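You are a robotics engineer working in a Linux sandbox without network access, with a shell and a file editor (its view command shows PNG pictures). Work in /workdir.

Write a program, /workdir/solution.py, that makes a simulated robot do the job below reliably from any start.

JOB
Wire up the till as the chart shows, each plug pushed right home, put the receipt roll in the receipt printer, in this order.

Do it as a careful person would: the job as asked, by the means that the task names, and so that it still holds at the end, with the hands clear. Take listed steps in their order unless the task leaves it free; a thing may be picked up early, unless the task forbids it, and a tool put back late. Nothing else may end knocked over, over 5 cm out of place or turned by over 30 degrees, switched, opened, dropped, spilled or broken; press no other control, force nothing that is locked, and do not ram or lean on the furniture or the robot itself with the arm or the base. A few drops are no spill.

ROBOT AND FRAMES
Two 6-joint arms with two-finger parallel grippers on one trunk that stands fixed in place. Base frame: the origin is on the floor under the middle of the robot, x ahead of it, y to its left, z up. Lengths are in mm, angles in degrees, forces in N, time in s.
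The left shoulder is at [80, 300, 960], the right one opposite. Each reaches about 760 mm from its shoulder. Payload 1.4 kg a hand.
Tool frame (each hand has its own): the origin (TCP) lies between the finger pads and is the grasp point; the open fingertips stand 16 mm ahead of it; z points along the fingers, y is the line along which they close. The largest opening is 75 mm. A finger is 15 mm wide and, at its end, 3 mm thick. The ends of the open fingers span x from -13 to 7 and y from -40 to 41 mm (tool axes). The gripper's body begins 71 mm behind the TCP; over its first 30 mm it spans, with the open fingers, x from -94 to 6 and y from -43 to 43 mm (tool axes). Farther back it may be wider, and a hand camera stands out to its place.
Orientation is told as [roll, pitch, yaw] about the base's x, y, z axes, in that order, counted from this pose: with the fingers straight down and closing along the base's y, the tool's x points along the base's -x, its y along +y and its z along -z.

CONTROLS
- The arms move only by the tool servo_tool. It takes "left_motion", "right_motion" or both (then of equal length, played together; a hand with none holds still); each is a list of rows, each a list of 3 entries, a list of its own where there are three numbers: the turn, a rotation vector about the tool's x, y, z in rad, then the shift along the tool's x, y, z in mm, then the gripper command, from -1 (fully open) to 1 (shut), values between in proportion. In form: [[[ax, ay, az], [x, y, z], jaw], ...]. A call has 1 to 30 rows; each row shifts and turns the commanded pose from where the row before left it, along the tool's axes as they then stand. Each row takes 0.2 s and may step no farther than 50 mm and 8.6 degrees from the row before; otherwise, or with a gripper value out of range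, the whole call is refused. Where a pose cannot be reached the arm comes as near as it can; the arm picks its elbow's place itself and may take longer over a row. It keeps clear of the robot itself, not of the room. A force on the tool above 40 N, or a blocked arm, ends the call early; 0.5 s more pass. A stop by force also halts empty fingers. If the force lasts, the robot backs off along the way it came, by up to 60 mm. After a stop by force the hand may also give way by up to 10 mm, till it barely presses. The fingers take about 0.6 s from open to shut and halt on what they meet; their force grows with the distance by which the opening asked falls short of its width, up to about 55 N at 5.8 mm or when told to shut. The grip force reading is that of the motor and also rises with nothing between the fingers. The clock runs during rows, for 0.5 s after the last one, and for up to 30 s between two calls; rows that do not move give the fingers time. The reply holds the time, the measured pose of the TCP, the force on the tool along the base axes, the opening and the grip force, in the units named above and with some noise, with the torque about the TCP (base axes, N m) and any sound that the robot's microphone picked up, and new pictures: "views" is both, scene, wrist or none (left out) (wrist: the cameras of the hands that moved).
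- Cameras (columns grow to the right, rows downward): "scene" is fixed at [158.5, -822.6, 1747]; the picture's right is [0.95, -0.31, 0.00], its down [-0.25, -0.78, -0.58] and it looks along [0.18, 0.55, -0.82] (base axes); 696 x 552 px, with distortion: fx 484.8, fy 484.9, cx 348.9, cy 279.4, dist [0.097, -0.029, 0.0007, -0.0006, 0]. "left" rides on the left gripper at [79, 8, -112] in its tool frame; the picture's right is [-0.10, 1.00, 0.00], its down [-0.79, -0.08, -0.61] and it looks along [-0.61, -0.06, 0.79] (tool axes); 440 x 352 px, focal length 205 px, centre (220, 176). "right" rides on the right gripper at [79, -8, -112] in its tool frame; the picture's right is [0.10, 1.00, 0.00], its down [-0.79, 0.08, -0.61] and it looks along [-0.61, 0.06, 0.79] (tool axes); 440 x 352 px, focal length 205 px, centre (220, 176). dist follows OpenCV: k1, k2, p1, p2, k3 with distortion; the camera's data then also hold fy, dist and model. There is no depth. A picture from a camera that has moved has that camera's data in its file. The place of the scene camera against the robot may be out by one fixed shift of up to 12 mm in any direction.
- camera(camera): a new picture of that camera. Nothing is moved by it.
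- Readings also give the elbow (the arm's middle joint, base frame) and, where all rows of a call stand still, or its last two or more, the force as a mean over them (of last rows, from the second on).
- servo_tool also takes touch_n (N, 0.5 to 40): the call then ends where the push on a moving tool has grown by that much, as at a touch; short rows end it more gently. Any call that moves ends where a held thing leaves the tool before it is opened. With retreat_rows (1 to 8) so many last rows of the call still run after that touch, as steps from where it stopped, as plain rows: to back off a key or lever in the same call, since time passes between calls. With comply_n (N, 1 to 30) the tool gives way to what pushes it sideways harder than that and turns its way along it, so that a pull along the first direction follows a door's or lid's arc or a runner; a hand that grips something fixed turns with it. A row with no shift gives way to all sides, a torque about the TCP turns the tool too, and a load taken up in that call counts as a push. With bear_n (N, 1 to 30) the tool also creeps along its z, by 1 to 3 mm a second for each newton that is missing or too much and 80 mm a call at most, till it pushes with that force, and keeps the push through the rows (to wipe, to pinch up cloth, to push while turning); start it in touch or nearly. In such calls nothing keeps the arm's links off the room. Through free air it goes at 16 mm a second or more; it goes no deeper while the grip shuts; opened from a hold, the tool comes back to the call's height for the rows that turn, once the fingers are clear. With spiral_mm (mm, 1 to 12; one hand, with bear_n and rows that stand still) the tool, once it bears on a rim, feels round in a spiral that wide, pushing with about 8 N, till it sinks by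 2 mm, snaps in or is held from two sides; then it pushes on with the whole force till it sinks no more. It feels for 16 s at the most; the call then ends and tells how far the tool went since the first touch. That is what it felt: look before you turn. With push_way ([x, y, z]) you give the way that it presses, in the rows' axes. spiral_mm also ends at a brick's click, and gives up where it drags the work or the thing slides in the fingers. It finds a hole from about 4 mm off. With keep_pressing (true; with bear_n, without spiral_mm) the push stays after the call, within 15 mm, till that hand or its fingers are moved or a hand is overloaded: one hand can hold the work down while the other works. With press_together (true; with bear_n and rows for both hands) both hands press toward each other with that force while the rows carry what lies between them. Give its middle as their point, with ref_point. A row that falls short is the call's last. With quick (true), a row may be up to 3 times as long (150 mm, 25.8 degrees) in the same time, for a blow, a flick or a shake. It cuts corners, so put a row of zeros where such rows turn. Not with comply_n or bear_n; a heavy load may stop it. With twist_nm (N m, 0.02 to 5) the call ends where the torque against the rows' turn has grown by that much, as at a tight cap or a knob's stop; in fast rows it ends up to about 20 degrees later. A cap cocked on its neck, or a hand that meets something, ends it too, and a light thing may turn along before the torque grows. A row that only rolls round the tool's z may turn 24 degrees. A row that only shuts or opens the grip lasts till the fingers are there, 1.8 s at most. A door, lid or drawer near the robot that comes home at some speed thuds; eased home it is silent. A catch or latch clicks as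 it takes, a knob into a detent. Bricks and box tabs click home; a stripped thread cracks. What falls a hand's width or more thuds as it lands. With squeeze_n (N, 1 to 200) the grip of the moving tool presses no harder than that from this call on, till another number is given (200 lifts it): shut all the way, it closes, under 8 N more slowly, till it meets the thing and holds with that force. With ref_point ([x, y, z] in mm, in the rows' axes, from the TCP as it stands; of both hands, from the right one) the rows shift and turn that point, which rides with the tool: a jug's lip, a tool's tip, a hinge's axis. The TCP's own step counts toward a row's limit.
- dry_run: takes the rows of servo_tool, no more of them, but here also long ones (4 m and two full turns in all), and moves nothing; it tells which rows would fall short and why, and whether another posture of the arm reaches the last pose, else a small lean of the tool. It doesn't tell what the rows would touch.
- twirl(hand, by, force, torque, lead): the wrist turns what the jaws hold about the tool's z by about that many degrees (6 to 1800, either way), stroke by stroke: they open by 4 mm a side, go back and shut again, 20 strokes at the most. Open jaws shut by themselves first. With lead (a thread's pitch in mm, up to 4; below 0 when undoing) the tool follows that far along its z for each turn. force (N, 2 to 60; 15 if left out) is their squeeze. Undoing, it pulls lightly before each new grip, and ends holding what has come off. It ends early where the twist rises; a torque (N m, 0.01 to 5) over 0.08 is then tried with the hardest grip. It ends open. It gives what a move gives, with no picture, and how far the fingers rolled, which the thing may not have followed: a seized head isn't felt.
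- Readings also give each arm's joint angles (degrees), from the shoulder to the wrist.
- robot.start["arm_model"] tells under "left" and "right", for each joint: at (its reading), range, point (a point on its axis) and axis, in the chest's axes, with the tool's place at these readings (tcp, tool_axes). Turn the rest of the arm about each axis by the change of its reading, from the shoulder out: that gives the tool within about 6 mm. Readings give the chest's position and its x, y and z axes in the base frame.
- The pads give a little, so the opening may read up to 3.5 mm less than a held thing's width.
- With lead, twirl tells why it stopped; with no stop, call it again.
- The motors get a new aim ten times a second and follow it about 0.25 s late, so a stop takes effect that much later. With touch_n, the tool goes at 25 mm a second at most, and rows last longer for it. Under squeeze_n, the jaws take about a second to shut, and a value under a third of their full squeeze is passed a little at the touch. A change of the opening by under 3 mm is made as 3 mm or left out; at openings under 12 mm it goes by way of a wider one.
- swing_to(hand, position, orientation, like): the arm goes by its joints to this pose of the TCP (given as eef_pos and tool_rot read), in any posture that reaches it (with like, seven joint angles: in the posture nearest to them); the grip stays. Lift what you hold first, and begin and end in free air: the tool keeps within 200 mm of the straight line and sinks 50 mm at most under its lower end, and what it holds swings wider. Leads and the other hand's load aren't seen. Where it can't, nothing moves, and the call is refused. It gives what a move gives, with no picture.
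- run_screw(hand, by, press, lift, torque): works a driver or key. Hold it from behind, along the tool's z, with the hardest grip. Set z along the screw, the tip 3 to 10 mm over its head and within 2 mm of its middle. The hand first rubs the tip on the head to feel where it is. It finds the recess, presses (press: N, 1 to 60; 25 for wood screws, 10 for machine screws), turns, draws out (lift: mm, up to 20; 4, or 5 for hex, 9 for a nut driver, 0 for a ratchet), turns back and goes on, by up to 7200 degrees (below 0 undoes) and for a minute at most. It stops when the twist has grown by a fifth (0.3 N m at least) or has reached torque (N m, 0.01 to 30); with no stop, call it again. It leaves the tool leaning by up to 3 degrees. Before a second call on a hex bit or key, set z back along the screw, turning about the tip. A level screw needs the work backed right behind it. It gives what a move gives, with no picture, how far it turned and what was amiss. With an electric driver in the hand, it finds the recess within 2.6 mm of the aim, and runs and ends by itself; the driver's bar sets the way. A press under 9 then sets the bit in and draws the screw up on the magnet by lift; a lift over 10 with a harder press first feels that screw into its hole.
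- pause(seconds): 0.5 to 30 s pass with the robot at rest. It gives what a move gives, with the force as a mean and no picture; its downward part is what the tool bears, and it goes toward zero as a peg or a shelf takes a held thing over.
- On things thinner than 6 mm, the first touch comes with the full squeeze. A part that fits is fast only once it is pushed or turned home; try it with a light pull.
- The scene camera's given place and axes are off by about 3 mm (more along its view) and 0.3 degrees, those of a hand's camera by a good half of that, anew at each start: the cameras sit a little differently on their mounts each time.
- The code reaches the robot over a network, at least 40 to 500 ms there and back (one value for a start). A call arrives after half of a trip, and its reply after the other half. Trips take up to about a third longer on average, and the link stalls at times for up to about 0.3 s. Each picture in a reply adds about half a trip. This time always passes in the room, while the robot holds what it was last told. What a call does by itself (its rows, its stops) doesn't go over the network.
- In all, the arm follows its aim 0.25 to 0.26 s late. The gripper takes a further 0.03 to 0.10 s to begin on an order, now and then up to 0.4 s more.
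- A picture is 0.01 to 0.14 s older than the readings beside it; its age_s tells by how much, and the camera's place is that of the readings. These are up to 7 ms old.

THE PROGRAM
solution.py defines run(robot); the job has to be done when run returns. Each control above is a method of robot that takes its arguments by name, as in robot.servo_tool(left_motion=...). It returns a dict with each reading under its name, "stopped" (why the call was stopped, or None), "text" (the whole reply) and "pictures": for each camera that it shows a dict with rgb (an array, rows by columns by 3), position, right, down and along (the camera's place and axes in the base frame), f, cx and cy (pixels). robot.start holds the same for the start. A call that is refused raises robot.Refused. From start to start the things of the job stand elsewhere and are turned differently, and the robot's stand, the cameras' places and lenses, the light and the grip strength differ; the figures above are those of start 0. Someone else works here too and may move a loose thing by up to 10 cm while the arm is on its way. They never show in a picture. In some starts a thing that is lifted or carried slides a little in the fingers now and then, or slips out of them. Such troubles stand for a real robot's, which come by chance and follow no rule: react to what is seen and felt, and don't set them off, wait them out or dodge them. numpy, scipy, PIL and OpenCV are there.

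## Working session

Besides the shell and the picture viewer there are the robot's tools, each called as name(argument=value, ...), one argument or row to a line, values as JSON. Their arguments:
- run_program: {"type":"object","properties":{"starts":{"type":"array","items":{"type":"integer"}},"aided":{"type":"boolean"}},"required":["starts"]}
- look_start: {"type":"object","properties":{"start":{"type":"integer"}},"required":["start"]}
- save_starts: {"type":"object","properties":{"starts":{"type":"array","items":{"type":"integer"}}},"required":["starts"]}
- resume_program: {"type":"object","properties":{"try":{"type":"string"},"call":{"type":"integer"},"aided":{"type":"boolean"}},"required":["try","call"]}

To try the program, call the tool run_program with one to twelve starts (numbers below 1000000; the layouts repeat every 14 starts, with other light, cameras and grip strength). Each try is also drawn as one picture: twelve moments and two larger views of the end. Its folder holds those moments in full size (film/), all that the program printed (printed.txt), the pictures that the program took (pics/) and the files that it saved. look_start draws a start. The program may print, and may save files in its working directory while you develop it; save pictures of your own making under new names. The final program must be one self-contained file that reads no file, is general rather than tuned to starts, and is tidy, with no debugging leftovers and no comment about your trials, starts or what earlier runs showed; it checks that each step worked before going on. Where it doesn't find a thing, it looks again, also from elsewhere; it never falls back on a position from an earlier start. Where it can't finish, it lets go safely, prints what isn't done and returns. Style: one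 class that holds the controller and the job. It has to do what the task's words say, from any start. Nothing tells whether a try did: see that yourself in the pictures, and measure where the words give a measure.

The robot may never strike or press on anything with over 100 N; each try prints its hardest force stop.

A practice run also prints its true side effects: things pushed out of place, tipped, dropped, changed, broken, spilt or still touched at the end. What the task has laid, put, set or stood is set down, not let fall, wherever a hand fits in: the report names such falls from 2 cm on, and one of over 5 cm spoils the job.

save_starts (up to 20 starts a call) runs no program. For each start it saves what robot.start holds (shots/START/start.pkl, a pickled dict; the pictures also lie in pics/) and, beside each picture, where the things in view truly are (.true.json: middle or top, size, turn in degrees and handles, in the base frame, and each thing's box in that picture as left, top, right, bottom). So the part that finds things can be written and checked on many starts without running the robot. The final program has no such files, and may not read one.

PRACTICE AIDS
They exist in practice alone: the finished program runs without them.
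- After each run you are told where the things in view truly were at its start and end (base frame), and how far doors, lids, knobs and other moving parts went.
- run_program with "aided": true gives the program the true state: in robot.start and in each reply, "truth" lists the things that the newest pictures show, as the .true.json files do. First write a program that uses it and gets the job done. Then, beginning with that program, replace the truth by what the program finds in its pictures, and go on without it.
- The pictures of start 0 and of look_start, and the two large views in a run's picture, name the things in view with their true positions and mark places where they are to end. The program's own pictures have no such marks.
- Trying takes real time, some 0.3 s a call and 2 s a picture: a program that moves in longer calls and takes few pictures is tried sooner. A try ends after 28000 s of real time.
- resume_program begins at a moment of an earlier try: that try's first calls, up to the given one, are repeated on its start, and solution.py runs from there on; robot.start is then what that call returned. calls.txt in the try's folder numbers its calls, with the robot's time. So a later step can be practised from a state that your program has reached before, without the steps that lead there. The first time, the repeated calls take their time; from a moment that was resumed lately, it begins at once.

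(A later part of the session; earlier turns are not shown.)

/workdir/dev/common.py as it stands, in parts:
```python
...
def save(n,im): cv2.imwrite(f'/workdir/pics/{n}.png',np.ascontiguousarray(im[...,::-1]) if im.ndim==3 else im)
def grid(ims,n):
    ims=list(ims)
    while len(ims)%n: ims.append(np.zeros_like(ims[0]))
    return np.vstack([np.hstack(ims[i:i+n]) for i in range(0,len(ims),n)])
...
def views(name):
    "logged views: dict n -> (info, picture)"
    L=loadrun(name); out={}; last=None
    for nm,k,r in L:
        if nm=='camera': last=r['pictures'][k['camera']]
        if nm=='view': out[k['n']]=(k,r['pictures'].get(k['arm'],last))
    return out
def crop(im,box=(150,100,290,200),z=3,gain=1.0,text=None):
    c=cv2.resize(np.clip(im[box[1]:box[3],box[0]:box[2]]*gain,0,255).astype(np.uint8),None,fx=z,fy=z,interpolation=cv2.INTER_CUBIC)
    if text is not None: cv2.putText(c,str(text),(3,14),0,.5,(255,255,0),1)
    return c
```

```bash
cd /workdir && cat src/b_scene.py src/c_marks.py src/d_plugs.py
```

```text
# ---------------------------------------------------------------- pictures
# A view is a picture with its camera's pose and a mask of the pixels that are free of the robot.


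def make_view(picture):
    axes = np.column_stack([picture["right"], picture["down"], picture["along"]])
    return SimpleNamespace(
        image=picture["rgb"].astype(np.float32), free=np.ones(picture["rgb"].shape[:2], np.float32),
        pose=frame(picture["position"], Rotation.from_matrix(axes).as_matrix()),
        focal=np.array([picture["f"], picture.get("fy", picture["f"])], float),
        centre=np.array([picture["cx"], picture["cy"]]) - 0.5, distortion=picture.get("dist", (0, 0))[:2])


def project(view, points, camera=None):
    """The pixels at which points appear, for the view's own camera pose unless another is given."""
    local = carry(inverse(view.pose if camera is None else camera), points)
    plane = local[..., :2] / np.maximum(local[..., 2:], 1)
    square = np.minimum((plane ** 2).sum(-1, keepdims=True), 2)
    return plane * (1 + view.distortion[0] * square + view.distortion[1] * square ** 2) * view.focal + view.centre


def sample(image, pixels):
    pixels = np.clip(pixels, -9, 9999).astype(np.float32)
    return cv2.remap(image, pixels[..., 0], pixels[..., 1], cv2.INTER_LINEAR)


def blurred(image, sigma):
    return cv2.GaussianBlur(image.astype(np.float32), (0, 0), sigma)


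def cover(mask, pixels, margin):
    """Clear the mask over the convex hull of these pixels."""
    hull = cv2.convexHull(np.clip(pixels, -3000, 3000).round().astype(np.int32))
    cv2.fillConvexPoly(mask, hull, 0)
    cv2.polylines(mask, [hull], True, 0, 2 * margin + 1)


def hidden(points, eye, boxes):
    """Which points have one of the boxes between them and the eye."""
    way = eye - points
    way = np.where(np.abs(way) < 1e-6, 1e-6, way)
    result = np.zeros(points.shape[:-1], bool)
    for low, high, *_ in boxes:
        a, b = (low - points) / way, (high - points) / way
        enter, leave = np.minimum(a, b).max(-1), np.maximum(a, b).min(-1)
        result |= (enter < leave) & (leave > 1e-3) & (enter < 1)
    return result


def rough_places(views):
    """Likely poses of the till in the base frame, best first, from the pattern of dark, light and table."""
    table = lattice([-150, -90, -45, -14, 20, 60, 110], np.r_[-560:440:30], [0]).reshape(-1, 3)
    points = [table[np.min([box_distance(table, *box[:2]) for box in DEVICES.values()], 0) > 8]]
    looks = [(0.2, 1.0)] * len(points[0])
    for low, high, shade in DEVICES.values():
        for axis, place in ((2, high[2] + 1), (0, low[0] - 1), (1, low[1] - 1), (1, high[1] + 1)):
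            spans = [np.linspace(a + 12, b - 12, max(2, int((b - a) / 32))) for a, b in zip(low, high)]
            spans[0] = spans[0][spans[0] < 170]
            spans[axis] = [place]
            points.append(lattice(*spans).reshape(-1, 3))
            looks += [(1.0 if shade == LIGHT else -1.0, 0.0)] * len(points[-1])
    points, looks = np.vstack(points), np.float32(looks)
    logs = [np.log(blurred(view.image, 2) + 8) for view in views]
    features = [np.dstack([log.mean(2), np.clip(log[..., 2] - log[..., 0], -0.05, 0.5), view.free])
                for log, view in zip(logs, views)]

    def match(view, feature, origins, axes):
        shown = ~hidden(points, (view.pose[:3, 3] - origins.mean(0)) @ axes, DEVICES.values())
        seen = sample(feature, project(view, origins[:, None] + points[shown] @ axes.T))
        weight = (seen[..., 2] > 0.99) + np.float32(1e-6)
        total, score = weight.sum(1), 0
        for channel in range(2):
            a, b = (v - ((v * weight).sum(1) / total)[:, None] for v in (seen[..., channel], looks[shown, channel]))
            score += (a * b * weight).sum(1) / np.sqrt((a * a * weight).sum(1) * (b * b * weight).sum(1) + 1e-6)
        return score * np.minimum(total / 150, 1)

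    def best(xs, ys, yaws):
        origins = lattice(xs, ys, [TABLE_HEIGHT]).reshape(-1, 3)
        scores = [sum(match(*pair, origins, euler(yaw=yaw)) for pair in zip(views, features)) for yaw in yaws]
        return sorted(((s.max(), *origins[s.argmax(), :2], yaw) for s, yaw in zip(scores, yaws)), reverse=True)

    rough = [place for y in range(-500, 600, 200)
             for place in best(np.r_[250:750:25], np.r_[y - 100:y + 100:25], np.r_[-60:61:5])]
    places = []
    for _, x, y, yaw in sorted(rough, reverse=True):
        if len(places) < 4 and all(np.hypot(x - p[1], y - p[2]) + 8 * abs(yaw - p[3]) > 120 for p in places):
            places.append(best(x + np.r_[-25:26:5], y + np.r_[-25:26:5], yaw + np.r_[-5:6])[0])
    return [frame((x, y, TABLE_HEIGHT), euler(yaw=yaw)) for _, x, y, yaw in sorted(places, reverse=True)]


# ---------------------------------------------------------------- the camera's pose from the sockets' marks


def draw_mark(name, y, z, blur):
    """The look of a socket with its painted frame and label at these places on its face."""
    colour, _, shade = SOCKETS[name]

    def patch(width, height, up=0.0):
        return ((ndtr((y + width / 2) / blur[0]) - ndtr((y - width / 2) / blur[0]))
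                * (ndtr((z - up + height / 2) / blur[1]) - ndtr((z - up - height / 2) / blur[1])))[..., None]

    ink = (25, 25, 25) if colour in ("white", "yellow") else (230, 230, 230)
    face, paint, ink, rim, hole = (np.array([shade, PAINT[colour], ink, (105,) * 3, (22,) * 3]) / 255) ** 2.2
    width, height = HOLE[colour]
    light = (face + (patch(30.85, 23.75) - patch(28.35, 21.25) + patch(45.75, 11.95, 20.5)) * (paint - face)
             + patch(41, 7, 20.5) * 0.3 * (ink - paint)
             + patch(width + 1.5, height + 1.5) * (rim - face) + patch(width, height) * (hole - rim))
    return np.maximum(light, 1e-4) ** (1 / 2.2)


def footprint(view, camera, place):
    """How far a pixel reaches along y and z on the devices' faces at this place."""
    if carry(inverse(camera), place)[2] < 50 or camera[0, 3] > -30:
        return np.full(2, np.inf)
    pixels = project(view, place + np.array([(0, 0, 0), (0, 1, 0), (0, 0, 1)]), camera)
    return np.linalg.norm(np.linalg.pinv((pixels[1:] - pixels[0]).T), axis=1)


def spot_mark(view, name, reach):
    """The pixel of a socket, sought within reach mm of where it should be, or None."""
    place = SOCKETS[name][1]
    size = footprint(view, view.pose, place)
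    if size.max() > 3.5:
        return None
    points = lattice([0], np.r_[-24 - reach:25 + reach], np.r_[-15 - reach:29 + reach])[0]
    pixels = project(view, place + points)
    free = (sample(view.free, pixels) > 0.99).astype(np.float32)
    if free.mean() < 0.15:
        return None
    inner = points[reach:-reach, reach:-reach]
    mark = blurred(draw_mark(name, inner[..., 1], inner[..., 2], 0.8 * size), 1.2)
    image, ones = blurred(sample(view.image, pixels), 1.2) / 255, np.ones(mark.shape[:2], np.float32)

    def total(a, b):
        return cv2.matchTemplate(a * free, np.ascontiguousarray(b), cv2.TM_CCORR)

    count = np.maximum(total(1, ones), 1)
    both = seen = drawn = 0
    for a, b in zip(cv2.split(image), cv2.split(mark)):
        sum_a, sum_b = total(a, ones), total(1, b)
        both += total(a, b) - sum_a * sum_b / count
        seen += total(a * a, ones) - sum_a ** 2 / count
        drawn += total(1, b * b) - sum_b ** 2 / count
    score = both / np.sqrt(np.maximum(seen * drawn, 1e-3)) * (count > 0.6 * ones.size)
    i, j = np.unravel_index(score.argmax(), score.shape)
    if score[i, j] < 0.7 or min(i, j) == 0 or max(i, j) == 2 * reach:
        return None
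    return project(view, place + [0, i - reach, j - reach])


def pose_from_spots(view, spots, prior, trust):
    """The camera pose that puts most of the spotted sockets on their pixels, and how many those are."""
    places, pixels = np.array([SOCKETS[name][1] for name in spots]), np.array(list(spots.values()))

    def fit(chosen):
        camera = prior
        for _ in range(3):
            now = project(view, places[chosen], camera).ravel()
            slope = np.transpose([project(view, places[chosen], nudged(camera, e / 100)).ravel() - now
                                  for e in np.eye(6)]) * 100
            pull = slope.T @ (pixels[chosen].ravel() - now) - trust @ difference(camera, prior)
            camera = nudged(camera, np.linalg.solve(slope.T @ slope + trust, pull))
        step = difference(camera, prior)
        miss = np.linalg.norm(project(view, places, camera) - pixels, axis=1)
        return np.minimum(miss ** 2, 25).sum() + step @ trust @ step, camera, np.flatnonzero(miss < 5)

    pairs = [[i, j] for i in range(len(places)) for j in range(max(0, i - 2), i + 1)]
    agreeing = min(map(fit, pairs), key=lambda result: result[0])[2]
    return (fit(agreeing)[1] if len(agreeing) else prior), len(agreeing)


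def compare_mark(view, image, name, blur):
    """Normal equations for the camera step that lays a drawn mark on the picture, or None if it is not seen."""
    place, (eye, axes) = SOCKETS[name][1], (view.pose[:3, 3], view.pose[:3, :3])
    size = footprint(view, view.pose, place)
    if size.max() > 3:
        return None
    corners = project(view, place + lattice([0], [-25, 25], [-15, 29]).reshape(-1, 3))
    low, high = (np.clip(c, 0, image.shape[1::-1]).astype(int) for c in (corners.min(0), corners.max(0) + 2))
    rows, columns = (index.ravel() for index in np.mgrid[low[1]:high[1], low[0]:high[0]])
    rays = np.c_[(np.c_[columns, rows] - view.centre) / view.focal, np.ones(len(rows))] @ axes.T
    rays *= -eye[0] / np.maximum(rays[:, :1], 1e-6)
    _, y, z = (eye + rays - place).T
    used = (abs(y) < np.where(z < 12, 19, 24.5)) & (z > -14.5) & (z < 28.5) & (view.free[rows, columns] > 0)
    if used.sum() * size.prod() < 180:
        return None
    rays, y, z, seen = rays[used], y[used], z[used], image[rows[used], columns[used]]
    mark, along_y, along_z = (draw_mark(name, y + a, z + b, size * blur) for a, b in ((0, 0), (0.05, 0), (0, 0.05)))
    plain = (abs(y) > 21) | (abs(z - 20.5) > 4.5)
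    weight = start = np.where(plain, 1, 0.05)
    for _ in range(3):
        error, gain = np.empty_like(mark), np.empty(3)
        for c in range(3):
            terms = np.c_[mark[:, c], np.ones(len(y)), mark[:, c] * y / 25, mark[:, c] * z / 25]
            normal = (terms.T * weight) @ terms + np.diag([1e-9, 0.002, 1e-9, 1e-9]) * len(y)
            lighting = np.linalg.solve(normal, (terms.T * weight) @ seen[:, c])
            error[:, c], gain[c] = seen[:, c] - terms @ lighting, lighting[0]
        length = np.linalg.norm(error, axis=1)
        scale = max(2.5 * np.median(length[plain]), 6)
        weight = start / (1 + (length / scale) ** 2) ** 2
    spread = weight @ ((seen - np.average(seen, 0, weight)) ** 2).sum(1)
    if weight @ length ** 2 > 0.5 * spread or gain.min() <= 0:
        return None
    slide = np.eye(3)[1:] - rays[:, 1:, None] / rays[:, :1, None] * np.eye(3)[0]
    slide = np.concatenate([slide, np.radians(np.cross(rays[:, None], slide))], 2)
    slope = (np.stack([along_y - mark, along_z - mark], 2) / 0.05 * gain[:, None] @ slide).reshape(-1, 6)
    weighted = slope.T * np.repeat(weight, 3) / (2 * scale) ** 2
    return weighted @ slope, weighted @ error.ravel()


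def track(view, covariance):
    """Correct view.pose by the sockets in sight; gives how many they are, the pose measured and its covariance."""
    prior, trust = view.pose, np.linalg.inv(covariance)
    spread = np.sqrt(np.diag(covariance))
    doubt = spread[:3].max() + 4.5 * spread[3:].max()
    for reach in ([60] if doubt > 12 else []) + ([14] if doubt > 1.2 else []):
        spots = {name: pixel for name in SOCKETS if (pixel := spot_mark(view, name, reach)) is not None}
        if spots:
            view.pose, _ = pose_from_spots(view, spots, prior, trust)
    for blur in (2, 1.2, 0.8, 0.8):
        image = blurred(view.image, np.sqrt(blur ** 2 - 0.63))
        marks = [mark for name in SOCKETS if (mark := compare_mark(view, image, name, blur)) is not None]
        if not marks:
            break
        normal, pull = (sum(parts) for parts in zip(*marks))
        noise = np.linalg.inv(normal + 1e-3 * np.diag(np.diag(trust)))
        measured = nudged(view.pose, noise @ pull)
        view.pose = nudged(view.pose, np.linalg.solve(normal + trust, pull - trust @ difference(view.pose, prior)))
    step = difference(view.pose, prior)
    if len(marks) < (4 if doubt > 12 else 2 if doubt > 5 else 1) or step @ trust @ step > 100:
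        view.pose = prior
        return 0, None, None
    return len(marks), measured, noise + np.diag([0.1] * 3 + [0.03] * 3) ** 2


# ---------------------------------------------------------------- plugs and the roll in pictures

# How each paint differs from the table in log(red / green) and log(blue / green).
HUE = {"white": (0.145, -0.16), "yellow": (0.43, -2.0), "red": (1.7, -0.22),
       "green": (-0.95, -0.95), "blue": (-0.55, 0.55)}
# Weights of red, green and blue that make a plug stand out from the table, the fingers and the devices.
TINT = {"yellow": (0.3, 0.7, -1), "red": (1, -0.9, -0.1), "green": (-0.6, 1, -0.5), "blue": (-1, -0.6, 1)}
TABLE_GRID = lattice(np.r_[-270:70:1.5], np.r_[-700:500:1.5], [7])[:, :, 0]


def plug_parts(colour):
    """The corners of a plug's body and those of its nose."""
    length, width, height, _, nose = PLUG[colour]
    corners = lattice(*[[-0.5, 0.5]] * 3).reshape(-1, 3)
    return corners * [length, width, height], corners * [nose, *HOLE[colour]] + [(length + nose) / 2, 0, 0]


def grid_cells(points):
    """The points as pixels of a map over TABLE_GRID."""
    return (points[..., 1::-1] - TABLE_GRID[0, 0, 1::-1]) / 1.5


def in_sight(view, points):
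    shown = (sample(view.free, project(view, points)) > 0.99) & (carry(inverse(view.pose), points)[..., 2] > 60)
    boxes = [(np.subtract(low, 3), np.add(high, 3)) for low, high, _ in DEVICES.values()]
    shown[shown] = ~hidden(points[shown], view.pose[:3, 3], boxes)
    return shown


def hues(view):
    log = np.log(blurred(view.image, 0.7) + 4)
    return log[..., ::2] - log[..., 1:2]


def table_hue(view):
    """The table's hue in this view, or None if it shows too little of it from above."""
    points = TABLE_GRID[40:160:5, 70:-40:5]
    way = view.pose[:3, 3] - points
    seen = sample(hues(view), project(view, points))[in_sight(view, points) & (way[..., 2] > np.hypot(*way.T[:2]).T)]
    return np.median(seen, 0) if len(seen) > 500 else None


def paint_in(view, colour):
    """How much each pixel looks like this paint, from 0 to 1."""
    hue, way = hues(view) - view.table, np.array(HUE[colour])
    if colour == "white":
        level = cv2.medianBlur(view.image[..., 0].astype(np.uint8), 101) + 4.0
        paint = (np.clip(2.2 - 12 * np.linalg.norm(hue - way, axis=2), 0, 1)
                 * np.clip(3 * blurred(view.image[..., 0], 0.7) / level - 2.6, 0, 1))
    else:
        along, across = hue @ way / (way @ way), hue @ [way[1], -way[0]] / (way @ way)
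        paint = np.clip(4 * along - 1, 0, 1) * np.clip(4 - 7 * abs(across) / np.maximum(along, 0.1), 0, 1)
    return (paint * view.free).astype(np.float32)


def plug_blobs(paint, colour):
    """Rough poses of the plugs in a map of one paint over TABLE_GRID."""
    _, width, height, _, _ = PLUG[colour]
    thick = blurred(paint, 2.7)
    peaks = (thick == cv2.dilate(thick, np.ones((15, 15)))) & (thick > 0.55)
    parts = [(lattice(np.r_[-12:13:4], [-4, 0, 4], [0]), 1.0), (lattice([-19, -22, -25], [0], [0]), 0.4),
             (lattice(np.r_[-24:25:8], [-width / 2 - 7, width / 2 + 7], [0]), -1.0),
             (lattice([-23, 23], [-6, 6], [0]), -0.4), (lattice([23, 29, 33], [0], [0]), -0.3)]
    points = np.vstack([part.reshape(-1, 3) for part, _ in parts])
    weights = np.concatenate([np.full(part[..., 0].size, weight / part[..., 0].size) for part, weight in parts])
    yaws = np.r_[0:360:10]
    turned = np.array([points @ euler(yaw=yaw).T for yaw in yaws])
    found = []
    for peak in TABLE_GRID[peaks][np.argsort(-thick[peaks])[:10]]:
        centres = (peak + lattice(np.r_[-8:9:2], np.r_[-8:9:2], [0])).reshape(-1, 3)
        cells = grid_cells(centres[:, None, None] + turned).reshape(-1, len(points), 2)
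        scores = (sample(paint, cells) @ weights).reshape(len(centres), -1)
        i, j = np.unravel_index(scores.argmax(), scores.shape)
        if scores[i, j] > 0.6 and all(np.linalg.norm(centres[i] - pose[:3, 3]) > 12 for pose in found):
            found.append(frame((*centres[i, :2], height / 2), euler(yaw=yaws[j])))
    return found


def shape_of(thing):
    """The corners of a plug's or the roll's core, the radius that rounds them, and the balls of a plug's sleeve."""
    if thing == "roll":
        rim = np.array([euler(pitch=angle)[0] * (ROLL_RADIUS - 0.5) for angle in range(0, 360, 15)])
        return np.vstack([rim + [0, side * (ROLL_WIDTH / 2 - 0.5), 0] for side in (1, -1)]), 0.5, np.zeros((0, 4))
    length, width, height, radius, _ = PLUG[thing]
    corners = lattice(*[[-1, 1]] * 3).reshape(-1, 3) * (np.array([length, width, height]) / 2 - radius)
    return corners, radius, np.linspace((-length / 2, 0, 0, 4), (-length / 2 - 12, 0, 0, 3), 9)


def outline_of(view, pose, thing):
    """Points of a thing's core, the picture's directions from them to its outline, and how far out that lies."""
    corners, radius, sleeve = shape_of(thing)
    pixels = project(view, carry(pose, corners)).astype(np.float32)
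    hull = cv2.convexHull(pixels, returnPoints=False).ravel()
    scale = view.focal[0] / max(carry(inverse(view.pose), pose[:3, 3])[2], 30)
    balls, outline = project(view, carry(pose, sleeve[:, :3])), []

    def square_to(way):
        return np.array([way[1], -way[0]]) / max(np.linalg.norm(way), 1e-6)

    for a, b in zip(hull, np.roll(hull, -1)):
        out = square_to(pixels[b] - pixels[a])
        out *= np.sign(out @ (pixels[a] - pixels.mean(0)))
        count = int(np.linalg.norm(pixels[b] - pixels[a]) / 1.5)
        for share in (np.arange(count) + 0.5) / max(count, 1):
            edge = pixels[a] + share * (pixels[b] - pixels[a]) + out * radius * scale
            if (np.linalg.norm(edge - balls, axis=1) > sleeve[:, 3] * scale + 1.5).all():
                outline.append([*(corners[a] + share * (corners[b] - corners[a])), *out, radius])
    for (*point, girth), pixel in zip(sleeve[1:-1], balls[1:-1]):
        for out in np.outer((1, -1), square_to(balls[-1] - balls[0])):
            if cv2.pointPolygonTest(pixels[hull], tuple(pixel + out * girth * scale), True) < -2 - radius * scale:
                outline.append([*point, *out, girth])
    points, outs, radii = np.split(np.reshape(outline, (-1, 6)), [3, 5], axis=1)
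    return points, outs, radii[:, 0]


def signal_of(view, thing):
    """A grey picture in which this thing is bright, and what lies around it is near or under zero."""
    if thing == "roll":
        return blurred(paint_in(view, "white") * 100, 1)
    weights = TINT.get(thing, (1, 0, -np.exp(view.table[0] - view.table[1])))
    return blurred(view.image @ weights, 0.6)


def fit_outline(view, guess, thing, spread, reaches=(5, 3, 2, 1.5)):
    """Lay a thing's outline on the picture; gives its pose and the share of the outline that fits.

    spread tells how far off the guess may be along and about the thing's own axes."""
    signal = signal_of(view, thing)
    step, trust, share = np.zeros(6), np.diag(np.array(spread, float) ** -2), 0.0

    def posed(change):
        return guess @ nudged(np.eye(4), change)

    def outline(change):
        placed = carry(posed(change), points)
        depth = np.maximum(carry(inverse(view.pose), placed)[:, 2], 30)
        return project(view, placed) + outs * (radii * view.focal[0] / depth)[:, None]

    for reach in reaches:
        points, outs, radii = outline_of(view, posed(step), thing)
        if len(points) < 12:
            return guess, 0.0
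        lines = outline(step)[:, None] + np.arange(-reach - 2.5, reach + 2.51, 0.5)[:, None] * outs[:, None]
        profile, each = sample(signal, lines), np.arange(len(points))
        fall = profile[:, 2:-6] - profile[:, 6:-2]
        edginess = fall * np.clip(1 - np.maximum(profile[:, 8:], 0) / np.maximum(profile[:, :-8], 1), 0, 1)
        at = edginess[:, 1:-1].argmax(1) + 1
        for _ in range(2):
            at = np.clip(at + np.argmax([fall[each, at + k] for k in (-1, 0, 1)], 0) - 1, 1, fall.shape[1] - 2)
        a, b, c = (fall[each, at + k] for k in (-1, 0, 1))
        exact = np.clip(0.5 * (a - c) / np.minimum(a - 2 * b + c, -1e-6), -1, 1)
        edges = lines[each, at + 4] + outs * 0.5 * exact[:, None]
        found = ((sample(view.free, lines).min(1) > 0.5)
                 & (edginess[each, at] > max(3, 0.25 * np.percentile(edginess.max(1), 70))))
        for _ in range(4):
            miss = ((edges - outline(step)) * outs).sum(1)
            slope = np.transpose([((edges - outline(step + e / 100)) * outs).sum(1) - miss for e in np.eye(6)]) * 100
            weighted = slope.T * found / (1 + (miss / (0.3 * reach)) ** 2) / 0.8 ** 2
            step = step - np.linalg.solve(weighted @ slope + trust, weighted @ miss + trust @ step)
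        share = np.mean(found & (abs(miss) < 0.67 * reach))
    return posed(step), share


def spot_roll(view):
    """The roll on the table or on its cradle, as (how well seen, pose), or None."""
    points = TABLE_GRID[::2, ::2] + [0, 0, 20]
    paint = blurred(sample(paint_in(view, "white"), project(view, points)) * in_sight(view, points), 4)
    if paint.max() < 0.6:
        return None
    place, found = points.reshape(-1, 3)[paint.argmax()], []
    for axes in [euler(yaw=yaw) for yaw in range(0, 180, 30)] + [euler(roll=90)]:
        spread = np.r_[abs(axes.T) @ (12, 12, 2.5), abs(axes.T) @ (0.5, 0.5, 15)]
        found.append(fit_outline(view, frame(place, axes), "roll", spread, (12, 7, 4, 2.5))[::-1])
    best = max(found, key=lambda result: result[0])
    return best if best[0] > 0.45 else None


def read_table(view, covered):
    """What a view shows of the table, leaving out the bodies whose corners are given.

    Gives where it is in sight, the map of each paint, and the plugs as (how well seen, colour, pose)."""
    mask = np.ones_like(view.free)
    for corners in covered:
        if carry(inverse(view.pose), corners)[:, 2].min() > 30:
            cover(mask, project(view, corners), 4)
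    pixels = project(view, TABLE_GRID)
    shown = in_sight(view, TABLE_GRID) & (sample(mask, pixels) > 0.99)
    paints, plugs = {colour: sample(paint_in(view, colour), pixels) * shown for colour in PAINT}, []
    for colour, paint in paints.items():
        for guess in plug_blobs(paint, colour):
            pose, share = fit_outline(view, guess, colour, (5, 5, 1.5, 1, 1, 10))
            if share > 0.5:
                plugs.append((share, colour, pose))
    return shown, paints, plugs
```

```bash
cd /workdir && cat dev/dbg.py dev/common.py dev/brief.sh build.sh; ls runs
```

```text
# ======================================================== development only
import pickle as _pk, time as _time, traceback as _tb
np.set_printoptions(precision=1,suppress=True,linewidth=220)
_LOG=[]; _F=open('dbg.txt','a',buffering=1); _N=[0]
def _s(a):
    if isinstance(a,(float,np.floating)): return '%.2f'%a
    if isinstance(a,np.ndarray): return '['+' '.join('%.1f'%x for x in a.ravel())+']'
    return str(a)
def say(*a): print('%4d'%_N[0],*map(_s,a),file=_F)
class Rec:
    def __init__(s,robot): s._r=robot; s.start=robot.start; s.Refused=robot.Refused; _LOG.append(('start',{},robot.start))
    def __getattr__(s,n):
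        def f(**k):
            r=getattr(s._r,n)(**k); _N[0]+=1; _LOG.append((n,k,{a:b for a,b in r.items() if a!='pictures'}))
            extra=[l for l in r['text'].split('\n') if not l.startswith(('left_','right_','chest','time','stops so far','picture','{','left joints','right joints'))]
            if extra and n!='camera': say('!!',extra)
            return r
        return f
def pose6(T): return np.r_[T[:3,3],Rotation.from_matrix(T[:3,:3]).as_euler('xyz',degrees=True)].round(1)
def hand6(T): return pose6(T@frame(axes=FINGERS_DOWN))
def p3(T): return '(%.0f %.0f %.0f / %.0f)'%(*T[:3,3],heading(T))
def dump(): _pk.dump(_LOG,open('log.pkl','wb'))
def wrap(name,before=None,after=None):
    old=getattr(TillJob,name)
    def f(self,*a,**k):
        x=before(self,*a,**k) if before else None; r=old(self,*a,**k)
        if after: after(self,r,x,*a,**k)
        return r
    setattr(TillJob,name,f)
def _after_look(self,v,before,arm,*a,**k):
    h=arm.held
    say('  look',arm.name[0],'marks',v.marks,hand6(v.hand),'corr',difference(v.hand,before)[:3],*(('held',getattr(h,'share',0.),pose6(frame(axes=hand_axes(0,47))@self.in_hand(arm))) if h else ()))
    _LOG.append(('view',dict(arm=arm.name,n=_N[0],pose=v.pose,hand=v.hand,mount=v.mount,marks=v.marks,joints=arm.joints,width=arm.width,travel=arm.travel,till=self.till,nominal=arm.mount,table=v.table,
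        fix=(self.fixes[-1].pose,self.fixes[-1].noise) if v.marks else None,held=h and (h.kind,h.in_camera,h.gripped),plugs=[(p.kind,p.pose,p.socket) for p in self.plugs],roll=self.roll and self.roll.pose),self.reply))
wrap('look',lambda s,arm,*a,**k:s.hand(arm),_after_look)
wrap('drive',lambda s,arm,*a,**k:(arm.joints,arm.aim),lambda s,r,x,arm,aims,*a,**k:_LOG.append(('drive',dict(n=_N[0],arm=arm.name,q0=x[0],a0=x[1],q=arm.joints,a=arm.aim,rows=len(aims),slack=arm.slack.copy()),None)))
wrap('note_table',None,lambda s,*a:say('  table',*['%s%s%.1f%s'%(p.kind[0],p3(p.pose),p.share,'' if p.fresh else '?') for p in s.plugs if not p.socket],'roll',s.roll and p3(s.roll.pose)))
wrap('work_on',lambda s,plug,socket,plan:say('WORK',socket,plug and (p3(plug.pose),plug.fresh),plan and (round(float(plan[0]),1),plan[1].name,tuple(plan[2]))))
wrap('plan_shift',None,lambda s,r,*a:say('SHIFT',r[0].name,tuple(r[1]),p3(r[2])))
wrap('recover',lambda s,why:say('SETBACK',why,[a.width for a in s.arms]))
wrap('pick',None,lambda s,r,x,arm,thing,grip:say('  picked',p3(thing.pose),'w',arm.width,'prior',pose6(frame(axes=hand_axes(0,47))@s.in_hand(arm))))
_sock=[None]
wrap('push_home',lambda s,arm,socket,at:(_sock.__setitem__(0,socket),say('  aligned',s.nose(arm,socket))),lambda s,r,x,arm,socket,at:say('HOME' if r else 'MISSED',socket))
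wrap('press',None,lambda s,r,x,arm,goal,force:say('  press',force,s.nose(arm,_sock[0])) if arm.held and _sock[0] else 0)
def run(robot):
    j=TillJob(Rec(robot)); t=_time.time()
    try: (experiment if 'experiment' in globals() else TillJob.run)(j)
    except BaseException: say(_tb.format_exc()); raise
    finally: say('END',j.reply['time'],'real %.0f'%(_time.time()-t),'cpu %.0f'%_time.process_time(),dict(j.setbacks)); dump()
import cv2, numpy as np, pickle, json
from scipy.spatial.transform import Rotation as Rot
def load(i): return pickle.load(open(f'/workdir/shots/{i}/start.pkl','rb'))
def proj(p,P):
    P=np.asarray(P,float); d=P-p['position']
    z=d@p['along']; x=d@p['right']/z; y=d@p['down']/z
    if 'dist' in p:
        k1,k2,p1,p2,k3=p['dist'][:5]; r=x*x+y*y; g=1+k1*r+k2*r*r+k3*r**3
        x,y=x*g+2*p1*x*y+p2*(r+2*x*x), y*g+p1*(r+2*y*y)+2*p2*x*y
    return np.stack([p['cx']+p['f']*x,p['cy']+p.get('fy',p['f'])*y],-1)
def ortho(p,z,xr=(200,900),yr=(-750,700),s=1.0):
    X,Y=np.meshgrid(np.arange(xr[1],xr[0],-s),np.arange(yr[1],yr[0],-s),indexing='ij')
    uv=proj(p,np.stack([X,Y,np.full_like(X,z)],-1).astype(float)).astype(np.float32)
    return cv2.remap(p['rgb'],uv[...,0],uv[...,1],cv2.INTER_CUBIC)
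def save(n,im): cv2.imwrite(f'/workdir/pics/{n}.png',np.ascontiguousarray(im[...,::-1]) if im.ndim==3 else im)
def grid(ims,n):
    ims=list(ims)
    while len(ims)%n: ims.append(np.zeros_like(ims[0]))
    return np.vstack([np.hstack(ims[i:i+n]) for i in range(0,len(ims),n)])
def truth(i):
    T={}
    for c in ['scene','left','right']:
        for t in json.load(open(f'/workdir/shots/{i}/pics/000_{c}.true.json'))['things']: T[(t['name'],tuple(t['centre']))]=t
    return list(T.values())
def station(i):
    "pose of frame with roll at (-50,+325)"
    t=[t for t in truth(i%14) if t['name']=='receipt roll'][0]
    R=Rot.from_euler('z',t['yaw'],degrees=True).as_matrix()
    return np.array([*t['centre'][:2],740.])-R@[-50,325,0],R
def sortho(p,st,z,xr=(-300,450),yr=(-650,500),s=1.0):
    X,Y=np.meshgrid(np.arange(xr[1],xr[0],-s),np.arange(yr[1],yr[0],-s),indexing='ij')
    uv=proj(p,np.stack([X,Y,np.full_like(X,z)],-1).astype(float)@st[1].T+st[0]).astype(np.float32)
    return cv2.remap(p['rgb'],uv[...,0],uv[...,1],cv2.INTER_CUBIC)
def face(p,st,x=0,yr=(-430,290),zr=(-10,150),s=0.5):
    Z,Y=np.meshgrid(np.arange(zr[1],zr[0],-s),np.arange(yr[1],yr[0],-s),indexing='ij')
    uv=proj(p,np.stack([np.full_like(Y,x),Y,Z],-1).astype(float)@st[1].T+st[0]).astype(np.float32)
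    return cv2.remap(p['rgb'],uv[...,0],uv[...,1],cv2.INTER_CUBIC)
def loadrun(name):
    return pickle.load(open(f'/workdir/runs/{name}/log.pkl','rb'))
def true_station(i):
    o,S=station(i); T=np.eye(4); T[:3,:3]=S; T[:3,3]=o+S@[-4.2,0,0]; return T
np.set_printoptions(precision=2,suppress=True,linewidth=200)
def views(name):
    "logged views: dict n -> (info, picture)"
    L=loadrun(name); out={}; last=None
    for nm,k,r in L:
        if nm=='camera': last=r['pictures'][k['camera']]
        if nm=='view': out[k['n']]=(k,r['pictures'].get(k['arm'],last))
    return out
def crop(im,box=(150,100,290,200),z=3,gain=1.0,text=None):
    c=cv2.resize(np.clip(im[box[1]:box[3],box[0]:box[2]]*gain,0,255).astype(np.uint8),None,fx=z,fy=z,interpolation=cv2.INTER_CUBIC)
    if text is not None: cv2.putText(c,str(text),(3,14),0,.5,(255,255,0),1)
    return c
#!/bin/bash
# brief.sh run : one line per step
grep -v -E '^ *[0-9]+   (look|table|press)' /workdir/runs/$1/dbg.txt | grep -v 'False) \|heard: snap' | sed -E 's/ +/ /g' | awk '/WORK|END/{printf "\n"} {printf "%s |", $0}' | sed -E 's/\| [0-9]+ (aligned|HOME|MISSED)/| \1/g; s/prior \[[^]]*\]//g' | cut -c1-${2:-330}; echo
#!/bin/bash
# build.sh [extra dev file]: src/*.py -> dev/main.py ; solution.py = main + dbg + extra ; "final" = main only
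cd /workdir; cat src/*.py > dev/main.py
if [ "$1" = final ]; then cp dev/main.py solution.py; else cat dev/main.py dev/dbg.py dev/$1 > solution.py; fi
python -m py_compile solution.py
002_start9
003_start2
004_start2
004_start4
004_start8
005_start2
006_start2
008_start8
009_start8
010_start8
011_start3
011_start8
```

```bash
cd /workdir && ls runs/011_start3 runs/011_start3/film; dev/brief.sh 011_start3 300 | head -50
```

```text
runs/011_start3:
calls.txt
dbg.txt
film
film.png
log.pkl
pics
printed.txt
solution.py

runs/011_start3/film:
00_0s.png
01_50s.png
02_136s.png
03_219s.png
04_342s.png
05_524s.png
06_801s.png
07_987s.png
08_1218s.png
09_1505s.png
10_2059s.png
11_2384s.png

 23 WORK card reader ('(-202 -541 6 / -95)', True) (4.1, 'right', (47, 0, 0, 22, 0, 0)) | 35 picked (-201 -542 9 / -96) w 15.80  | aligned [-4.3 -0.2 0.1] | HOME card reader |
 56 WORK scanner ('(-173 -108 6 / 97)', True) (5.5, 'right', (47, 0, 0, 22, 0, 0)) | 65 picked (-175 -107 6 / 97) w 15.80  | aligned [-3.8 0.3 -0.2] | MISSED scanner | aligned [-4.3 -0.5 -0.0] | MISSED scanner | aligned [-4.5 0.8 -0.9] | HOME scanner |
 127 WORK cash drawer ('(-56 -547 7 / -90)', True) (9.8, 'right', (47, 0, 12, 22, 0, 0)) | 138 picked (-56 -547 9 / -92) w 15.00  | aligned [-4.8 -0.5 -0.1] | MISSED cash drawer | aligned [-5.3 0.5 -0.0] | 175 !! ['stopped in row 10 (right hand): the force on the tool passed its limit at 40 N (the r
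 266 WORK power supply ('(-91 -113 6 / -93)', True) (9.9, 'left', (47, 0, 0, 22, 0, 0)) | 276 SETBACK a white plug is not where it was [35.1, 4.0] |
 280 WORK receipt printer ('(-137 372 7 / 99)', True) (7.6, 'left', (47, 0, 0, 22, 0, 0)) | 292 picked (-141 373 8 / 100) w 14.80  | aligned [-3.8 0.5 -0.3] | HOME receipt printer |
 319 WORK cash drawer ('(-79 -158 7 / 16)', True) (7.7, 'right', (47, 0, 0, 22, -4, 0)) | 321 SETBACK a red plug is not where it was [28.9, 37.8] |
 321 WORK power supply ('(-89 -112 6 / -88)', True) (13.7, 'left', (47, 0, 0, 22, 0, 0)) | 328 SETBACK a white plug is not where it was [35.0, 37.8] |
 333 WORK cash drawer ('(-79 -158 7 / 16)', True) (8.4, 'right', (47, 0, 0, 22, -4, 0)) | 335 SETBACK a red plug is not where it was [48.8, 37.8] |
 335 WORK power supply ('(-89 -112 6 / -86)', True) (14.2, 'left', (41, 0, 0, 22, -4, 0)) | 344 SETBACK a white plug is not where it was [35.0, 37.8] |
 349 WORK cash drawer ('(-78 -159 7 / 14)', True) (9.3, 'right', (41, 0, 0, 22, 0, 0)) | 351 SETBACK a red plug is not where it was [48.8, 37.4] |
 351 WORK power supply ('(-91 -114 6 / -92)', True) (16.3, 'left', (47, 0, 0, 22, 0, 4.5)) | 358 SETBACK a white plug is not where it was [35.0, 37.4] |
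 363 WORK cash drawer ('(-78 -159 7 / 14)', True) (5.3, 'right', (47, 0, 0, 22, 0, 0)) | 365 SETBACK a red plug is not where it was [48.8, 38.2] |
 365 WORK power supply ('(-91 -113 6 / -92)', True) (12.0, 'left', (47, 0, 0, 12, 0, 0)) | 375 SETBACK a white plug is not where it was [24.9, 38.2] |
 380 WORK till SCANNER ('(-151 -482 6 / -106)', True) (4.7, 'right', (47, 0, 0, 22, 0, 0)) | 392 picked (-154 -485 7 / -106) w 15.80  | aligned [-4.2 -0.1 0.5] | HOME till SCANNER |
 413 WORK cash drawer ('(-92 -173 7 / 18)', True) (5.8, 'right', (47, 0, 0, 22, 0, 0)) | 428 SETBACK the fingers missed a red plug [39.0, 13.1] |
 430 WORK till DRAWER ('(-87 -170 7 / 18)', True) (7.6, 'right', (41, 0, 0, 22, 0, 0)) | 443 SETBACK the fingers missed a red plug [39.0, 13.1] |
 447 WORK till CARDS ('(-204 -154 5 / 72)', True) (6.5, 'right', (47, 0, 0, 22, 0, 0)) | 462 picked (-205 -151 5 / 73) w 15.60  | aligned [-5.1 -0.1 -0.0] | MISSED till CARDS | aligned [-4.5 -0.1 -0.1] | MISSED till CARDS | aligned [-4.1 1.4 -1.4] | MISSED till CARDS | aligned [-4.1 -1.0 0.7] | MISS
 573 WORK power supply ('(-91 -114 6 / -93)', True) (12.0, 'left', (47, 0, 0, 12, 0, 0)) | 579 SETBACK a white plug is not where it was [24.9, 3.2] |
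 581 WORK till PRINTER ('(-84 8 7 / -78)', True) (12.9, 'left', (47, 0, 0, 22, 0, 0)) | 583 SETBACK a yellow plug is not where it was [39.0, 3.2] |
 586 WORK till POWER ('(-91 -114 6 / -92)', True) (15.9, 'left', (47, 0, 0, 12, 0, 0)) | 596 SETBACK a white plug is not where it was [24.9, 3.2] |
 598 WORK till CARDS ('(-79 -199 5 / 4)', True) (12.0, 'right', (47, 0, 0, 12, 0, 0)) | 614 picked (-79 -198 8 / 1) w 15.80  | aligned [-3.0 0.1 0.1] | HOME till CARDS |
 643 WORK till POWER ('(-89 -113 6 / -86)', True) (14.5, 'left', (47, 0, 0, 22, 0, 0)) | 649 SETBACK a white plug is not where it was [35.0, 3.4] |
 654 WORK power supply ('(-88 -113 6 / -86)', True) (12.1, 'left', (47, 0, 0, 22, 0, 0)) | 660 SETBACK a white plug is not where it was [35.0, 3.4] |
 662 WORK till PRINTER ('(-84 8 7 / -77)', True) (15.3, 'left', (47, 0, 0, 22, -4, 0)) | 664 SETBACK a yellow plug is not where it was [37.8, 3.4] |
 667 WORK till DRAWER ('(-93 -171 7 / 23)', True) (18.9, 'right', (41, 0, 0, 22, 0, 4.5)) | 677 SETBACK the fingers missed a red plug [37.8, 12.9] |
 679 WORK power supply ('(-91 -114 6 / -92)', True) (11.3, 'left', (47, 0, 0, 22, 0, 0)) | 688 SETBACK a white plug is not where it was [35.0, 27.0] |
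 690 WORK till PRINTER ('(-84 8 7 / -78)', True) (14.1, 'left', (47, 0, 0, 22, -4, 0)) | 692 SETBACK a yellow plug is not where it was [37.8, 27.0] |
 695 WORK till POWER ('(-91 -114 6 / -92)', True) (15.9, 'left', (41, 0, 0, 22, 0, 0)) | 706 picked (-92 -115 6 / -94) w 12.20  | aligned [-4.4 -0.3 0.0] | MISSED till POWER | aligned [-3.6 0.3 -0.2] | HOME till POWER |
 763 WORK cash drawer ('(-14 -248 7 / 60)', True) None | 763 SETBACK a red plug lies out of reach [26.0, 2.1] |
 763 WORK till PRINTER ('(-87 -39 7 / -76)', True) (18.4, 'left', (47, 0, 0, 22, 0, 0)) | 781 picked (-83 -44 9 / -77) w 14.60  | aligned [-4.0 -0.1 -0.3] | MISSED till PRINTER | aligned [-4.0 0.5 -1.0] | MISSED till PRINTER | aligned [-3.8 1.0 -0.9] | MISSED till PRINTER | aligned [-3.6 -1.7 0.8] |
 899 WORK till DRAWER ('(-93 -168 7 / 29)', True) (18.7, 'right', (41, 0, -12, 12, 0, 0)) | 909 SETBACK the fingers missed a red plug [28.7, 13.1] |
 911 WORK till DRAWER ('(-90 -168 8 / 24)', True) (10.1, 'right', (47, 0, 0, 12, 0, 0)) | 928 SETBACK the fingers missed a red plug [28.7, 12.9] |
 930 WORK till DRAWER ('(-92 -165 8 / 25)', True) (15.1, 'right', (47, 0, 0, 12, 0, 0)) | 939 SETBACK the fingers missed a red plug [28.7, 12.9] |
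 941 WORK cash drawer ('(-14 -248 7 / 60)', True) None | 941 SETBACK a red plug lies out of reach [28.7, 27.0] |
 941 WORK till DRAWER ('(-92 -165 8 / 28)', True) (15.3, 'right', (47, 0, 0, 12, 0, 0)) | 951 SETBACK the fingers missed a red plug [28.7, 13.1] |
 953 WORK till DRAWER ('(-94 -163 8 / 31)', True) (17.7, 'right', (47, 0, 0, 22, -4, 4.5)) | 955 SETBACK a red plug is not where it was [28.7, 38.2] |
 957 WORK till DRAWER ('(-100 -162 7 / 44)', True) (18.3, 'right', (47, 0, 0, 12, 0, 4.5)) | 959 SETBACK a red plug is not where it was [28.7, 28.1] |
 960 END 2383.80 real 1565 cpu 142 {'cash drawer': 9.0, 'red': 16, 'power supply': 8, 'white': 10, 'till DRAWER': 8, 'till CARDS': 1, 'green': 1, 'till PRINTER': 3, 'yellow': 3, 'till POWER': 2} |
```

View /workdir/start0/pics/000_scene.png

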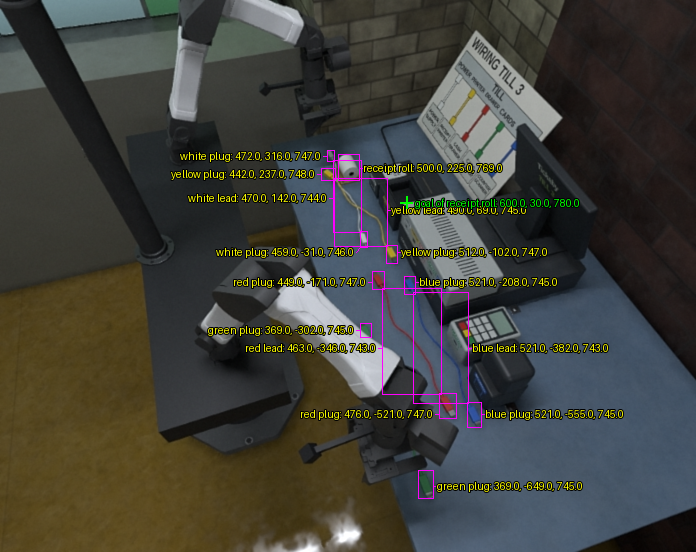

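```bash
cd /workdir && awk '$1>=127 && $1<=215' runs/011_start3/dbg.txt | cut -c1-230
```

```text
 127   look r marks 2 [-113.8 -547.8 169.3 -0.3 0.1 -0.6] corr [-0.2 -0.4 -0.1]
 127   table b(-151 -471 6 / -128)1.0 y(-104 25 7 / -89)0.9 r(-47 -197 7 / 88)0.9 y(-136 371 7 / 99)0.8 w(-99 228 6 / 82)0.7 w(-91 -113 6 / -94)0.7 g(-196 -156 5 / 61)0.7? r(-56 -547 7 / -90)0.6 roll (-43 326 30 / -1)
 127 WORK cash drawer ('(-56 -547 7 / -90)', True) (9.8, 'right', (47, 0, 12, 22, 0, 0))
 129   look r marks 0 [-63.9 -540.6 111.0 -2.0 -46.1 -75.6] corr [0.0 0.1 -0.1]
 133   look r marks 0 [-55.9 -545.8 41.5 0.4 -47.3 -79.8] corr [-0.1 0.1 -0.1]
 138   picked (-56 -547 9 / -92) w 15.00 prior [2.7 0.0 -8.3 -0.0 -0.4 0.0]
 139   look r marks 0 [-57.9 -544.9 17.1 -0.4 -47.4 -80.5] corr [0.1 -0.0 0.0] held 0.80 [2.5 1.1 -7.2 0.0 -0.5 -0.3]
 141   look r marks 2 [-74.9 -168.7 38.7 -1.4 -45.1 0.6] corr [-0.0 -1.4 -0.4] held 0.56 [2.6 0.8 -8.4 -0.0 -0.4 -0.3]
 144   look r marks 2 [-40.8 -160.6 40.7 -0.2 -46.5 0.1] corr [-0.2 0.9 -0.2] held 0.62 [2.6 1.0 -7.4 -0.0 -0.5 -0.2]
 150   look r marks 3 [-35.3 -161.8 46.7 0.0 -46.3 0.1] corr [-0.2 -0.2 -0.5] held 0.67 [2.6 0.5 -7.4 -0.0 -0.5 -0.2]
 153   aligned [-4.8 -0.5 -0.1]
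 154   press 1.50 [1.9 -0.6 2.1]
 155   press 8 [5.0 -1.7 -0.5]
 156   press 15 [7.3 -1.4 -0.4]
 157   press 20 [7.5 -1.6 -0.5]
 158   press 24 [8.1 -1.9 -0.6]
 159   press 28 [8.2 -1.9 -0.5]
 160   press 28 [8.1 -2.0 -0.4]
 160 MISSED cash drawer
 161   press -1.50 [-7.7 -4.0 -6.7]
 164   look r marks 2 [-40.1 -160.8 40.6 -0.1 -46.5 0.4] corr [-0.2 -0.2 -0.3] held 0.60 [2.6 0.4 -7.7 -0.0 -0.5 -0.1]
 168   look r marks 3 [-34.7 -160.1 47.9 -0.1 -46.4 0.4] corr [-0.3 1.1 -0.0] held 0.67 [2.6 0.5 -7.9 -0.0 -0.6 -0.2]
 168   aligned [-5.3 0.5 -0.0]
 169   press 1.50 [1.7 0.2 1.8]
 170   press 8 [4.8 -0.6 -0.6]
 171   press 15 [7.7 -0.9 -0.7]
 172   press 20 [8.0 -0.9 -0.9]
 173   press 24 [8.2 -0.9 -0.9]
 174   press 28 [8.3 -0.8 -0.9]
 175 !! ['stopped in row 10 (right hand): the force on the tool passed its limit at 40 N (the readings are from after the stop); the commanded pose is now the measured one']
 175   press 28 [9.5 -1.4 1.2]
 175 MISSED cash drawer
 176   press -1.50 [1.5 -0.6 -0.3]
 177   press -4 [-11.6 -5.1 -8.5]
 180   look r marks 2 [-39.1 -160.4 42.4 0.1 -46.9 0.1] corr [0.1 -0.6 0.1] held 0.56 [2.6 0.8 -7.8 -0.0 -0.6 -0.2]
 185   look r marks 3 [-34.3 -159.6 46.9 0.4 -46.7 -0.1] corr [-0.5 0.8 -0.2] held 0.60 [2.6 0.4 -7.8 -0.0 -0.6 -0.2]
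 185   aligned [-4.8 0.8 -0.7]
 186   press 1.50 [2.2 3.4 2.7]
 187   press 8 [2.6 3.6 -0.0]
 188   press 15 [2.7 3.5 -0.3]
 189   press 20 [2.7 3.5 -0.7]
 190   press 24 [2.5 3.2 -1.3]
 191 !! ['stopped in row 10 (right hand): the arm was blocked; the commanded pose is now the measured one']
 191   press 28 [2.9 3.3 -0.7]
 192 !! ['stopped in row 10 (right hand): the arm was blocked; the commanded pose is now the measured one']
 192   press 28 [3.0 3.0 -0.6]
 192 MISSED cash drawer
 193   press -1.50 [-9.9 -1.4 -8.2]
 196   look r marks 2 [-41.3 -161.9 39.7 -0.5 -46.5 0.8] corr [-0.1 -0.7 -0.4] held 0.71 [2.6 1.0 -8.5 -0.0 -0.6 -0.2]
 203   look r marks 5 [-31.2 -159.3 52.4 0.8 -47.0 -0.2] corr [0.2 1.2 0.1] held 0.42 [2.7 1.3 -8.8 -0.0 -0.5 -0.1]
```

```bash
cd /workdir && cat > dev/show.py <<'E'
import sys; sys.path.insert(0,'/workdir/dev')
from common import *
run=sys.argv[1]; ns=[int(a) for a in sys.argv[2].split(',')]
z=float(sys.argv[3]) if len(sys.argv)>3 else 1
box=tuple(int(a) for a in sys.argv[4].split(',')) if len(sys.argv)>4 else (0,0,440,352)
V=views(run); ks=sorted(V)
ims=[]
for n in ns:
    k=min(ks,key=lambda a:abs(a-n)); ims.append(crop(V[k][1]['rgb'],box,z,1.2,k))
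save('show',grid(ims,max(1,int(1400//ims[0].shape[1]))if len(ims)>1 else 1))
E
python dev/show.py 011_start3 139,142,146,151,170,190 1
```

```text
(no output)
```

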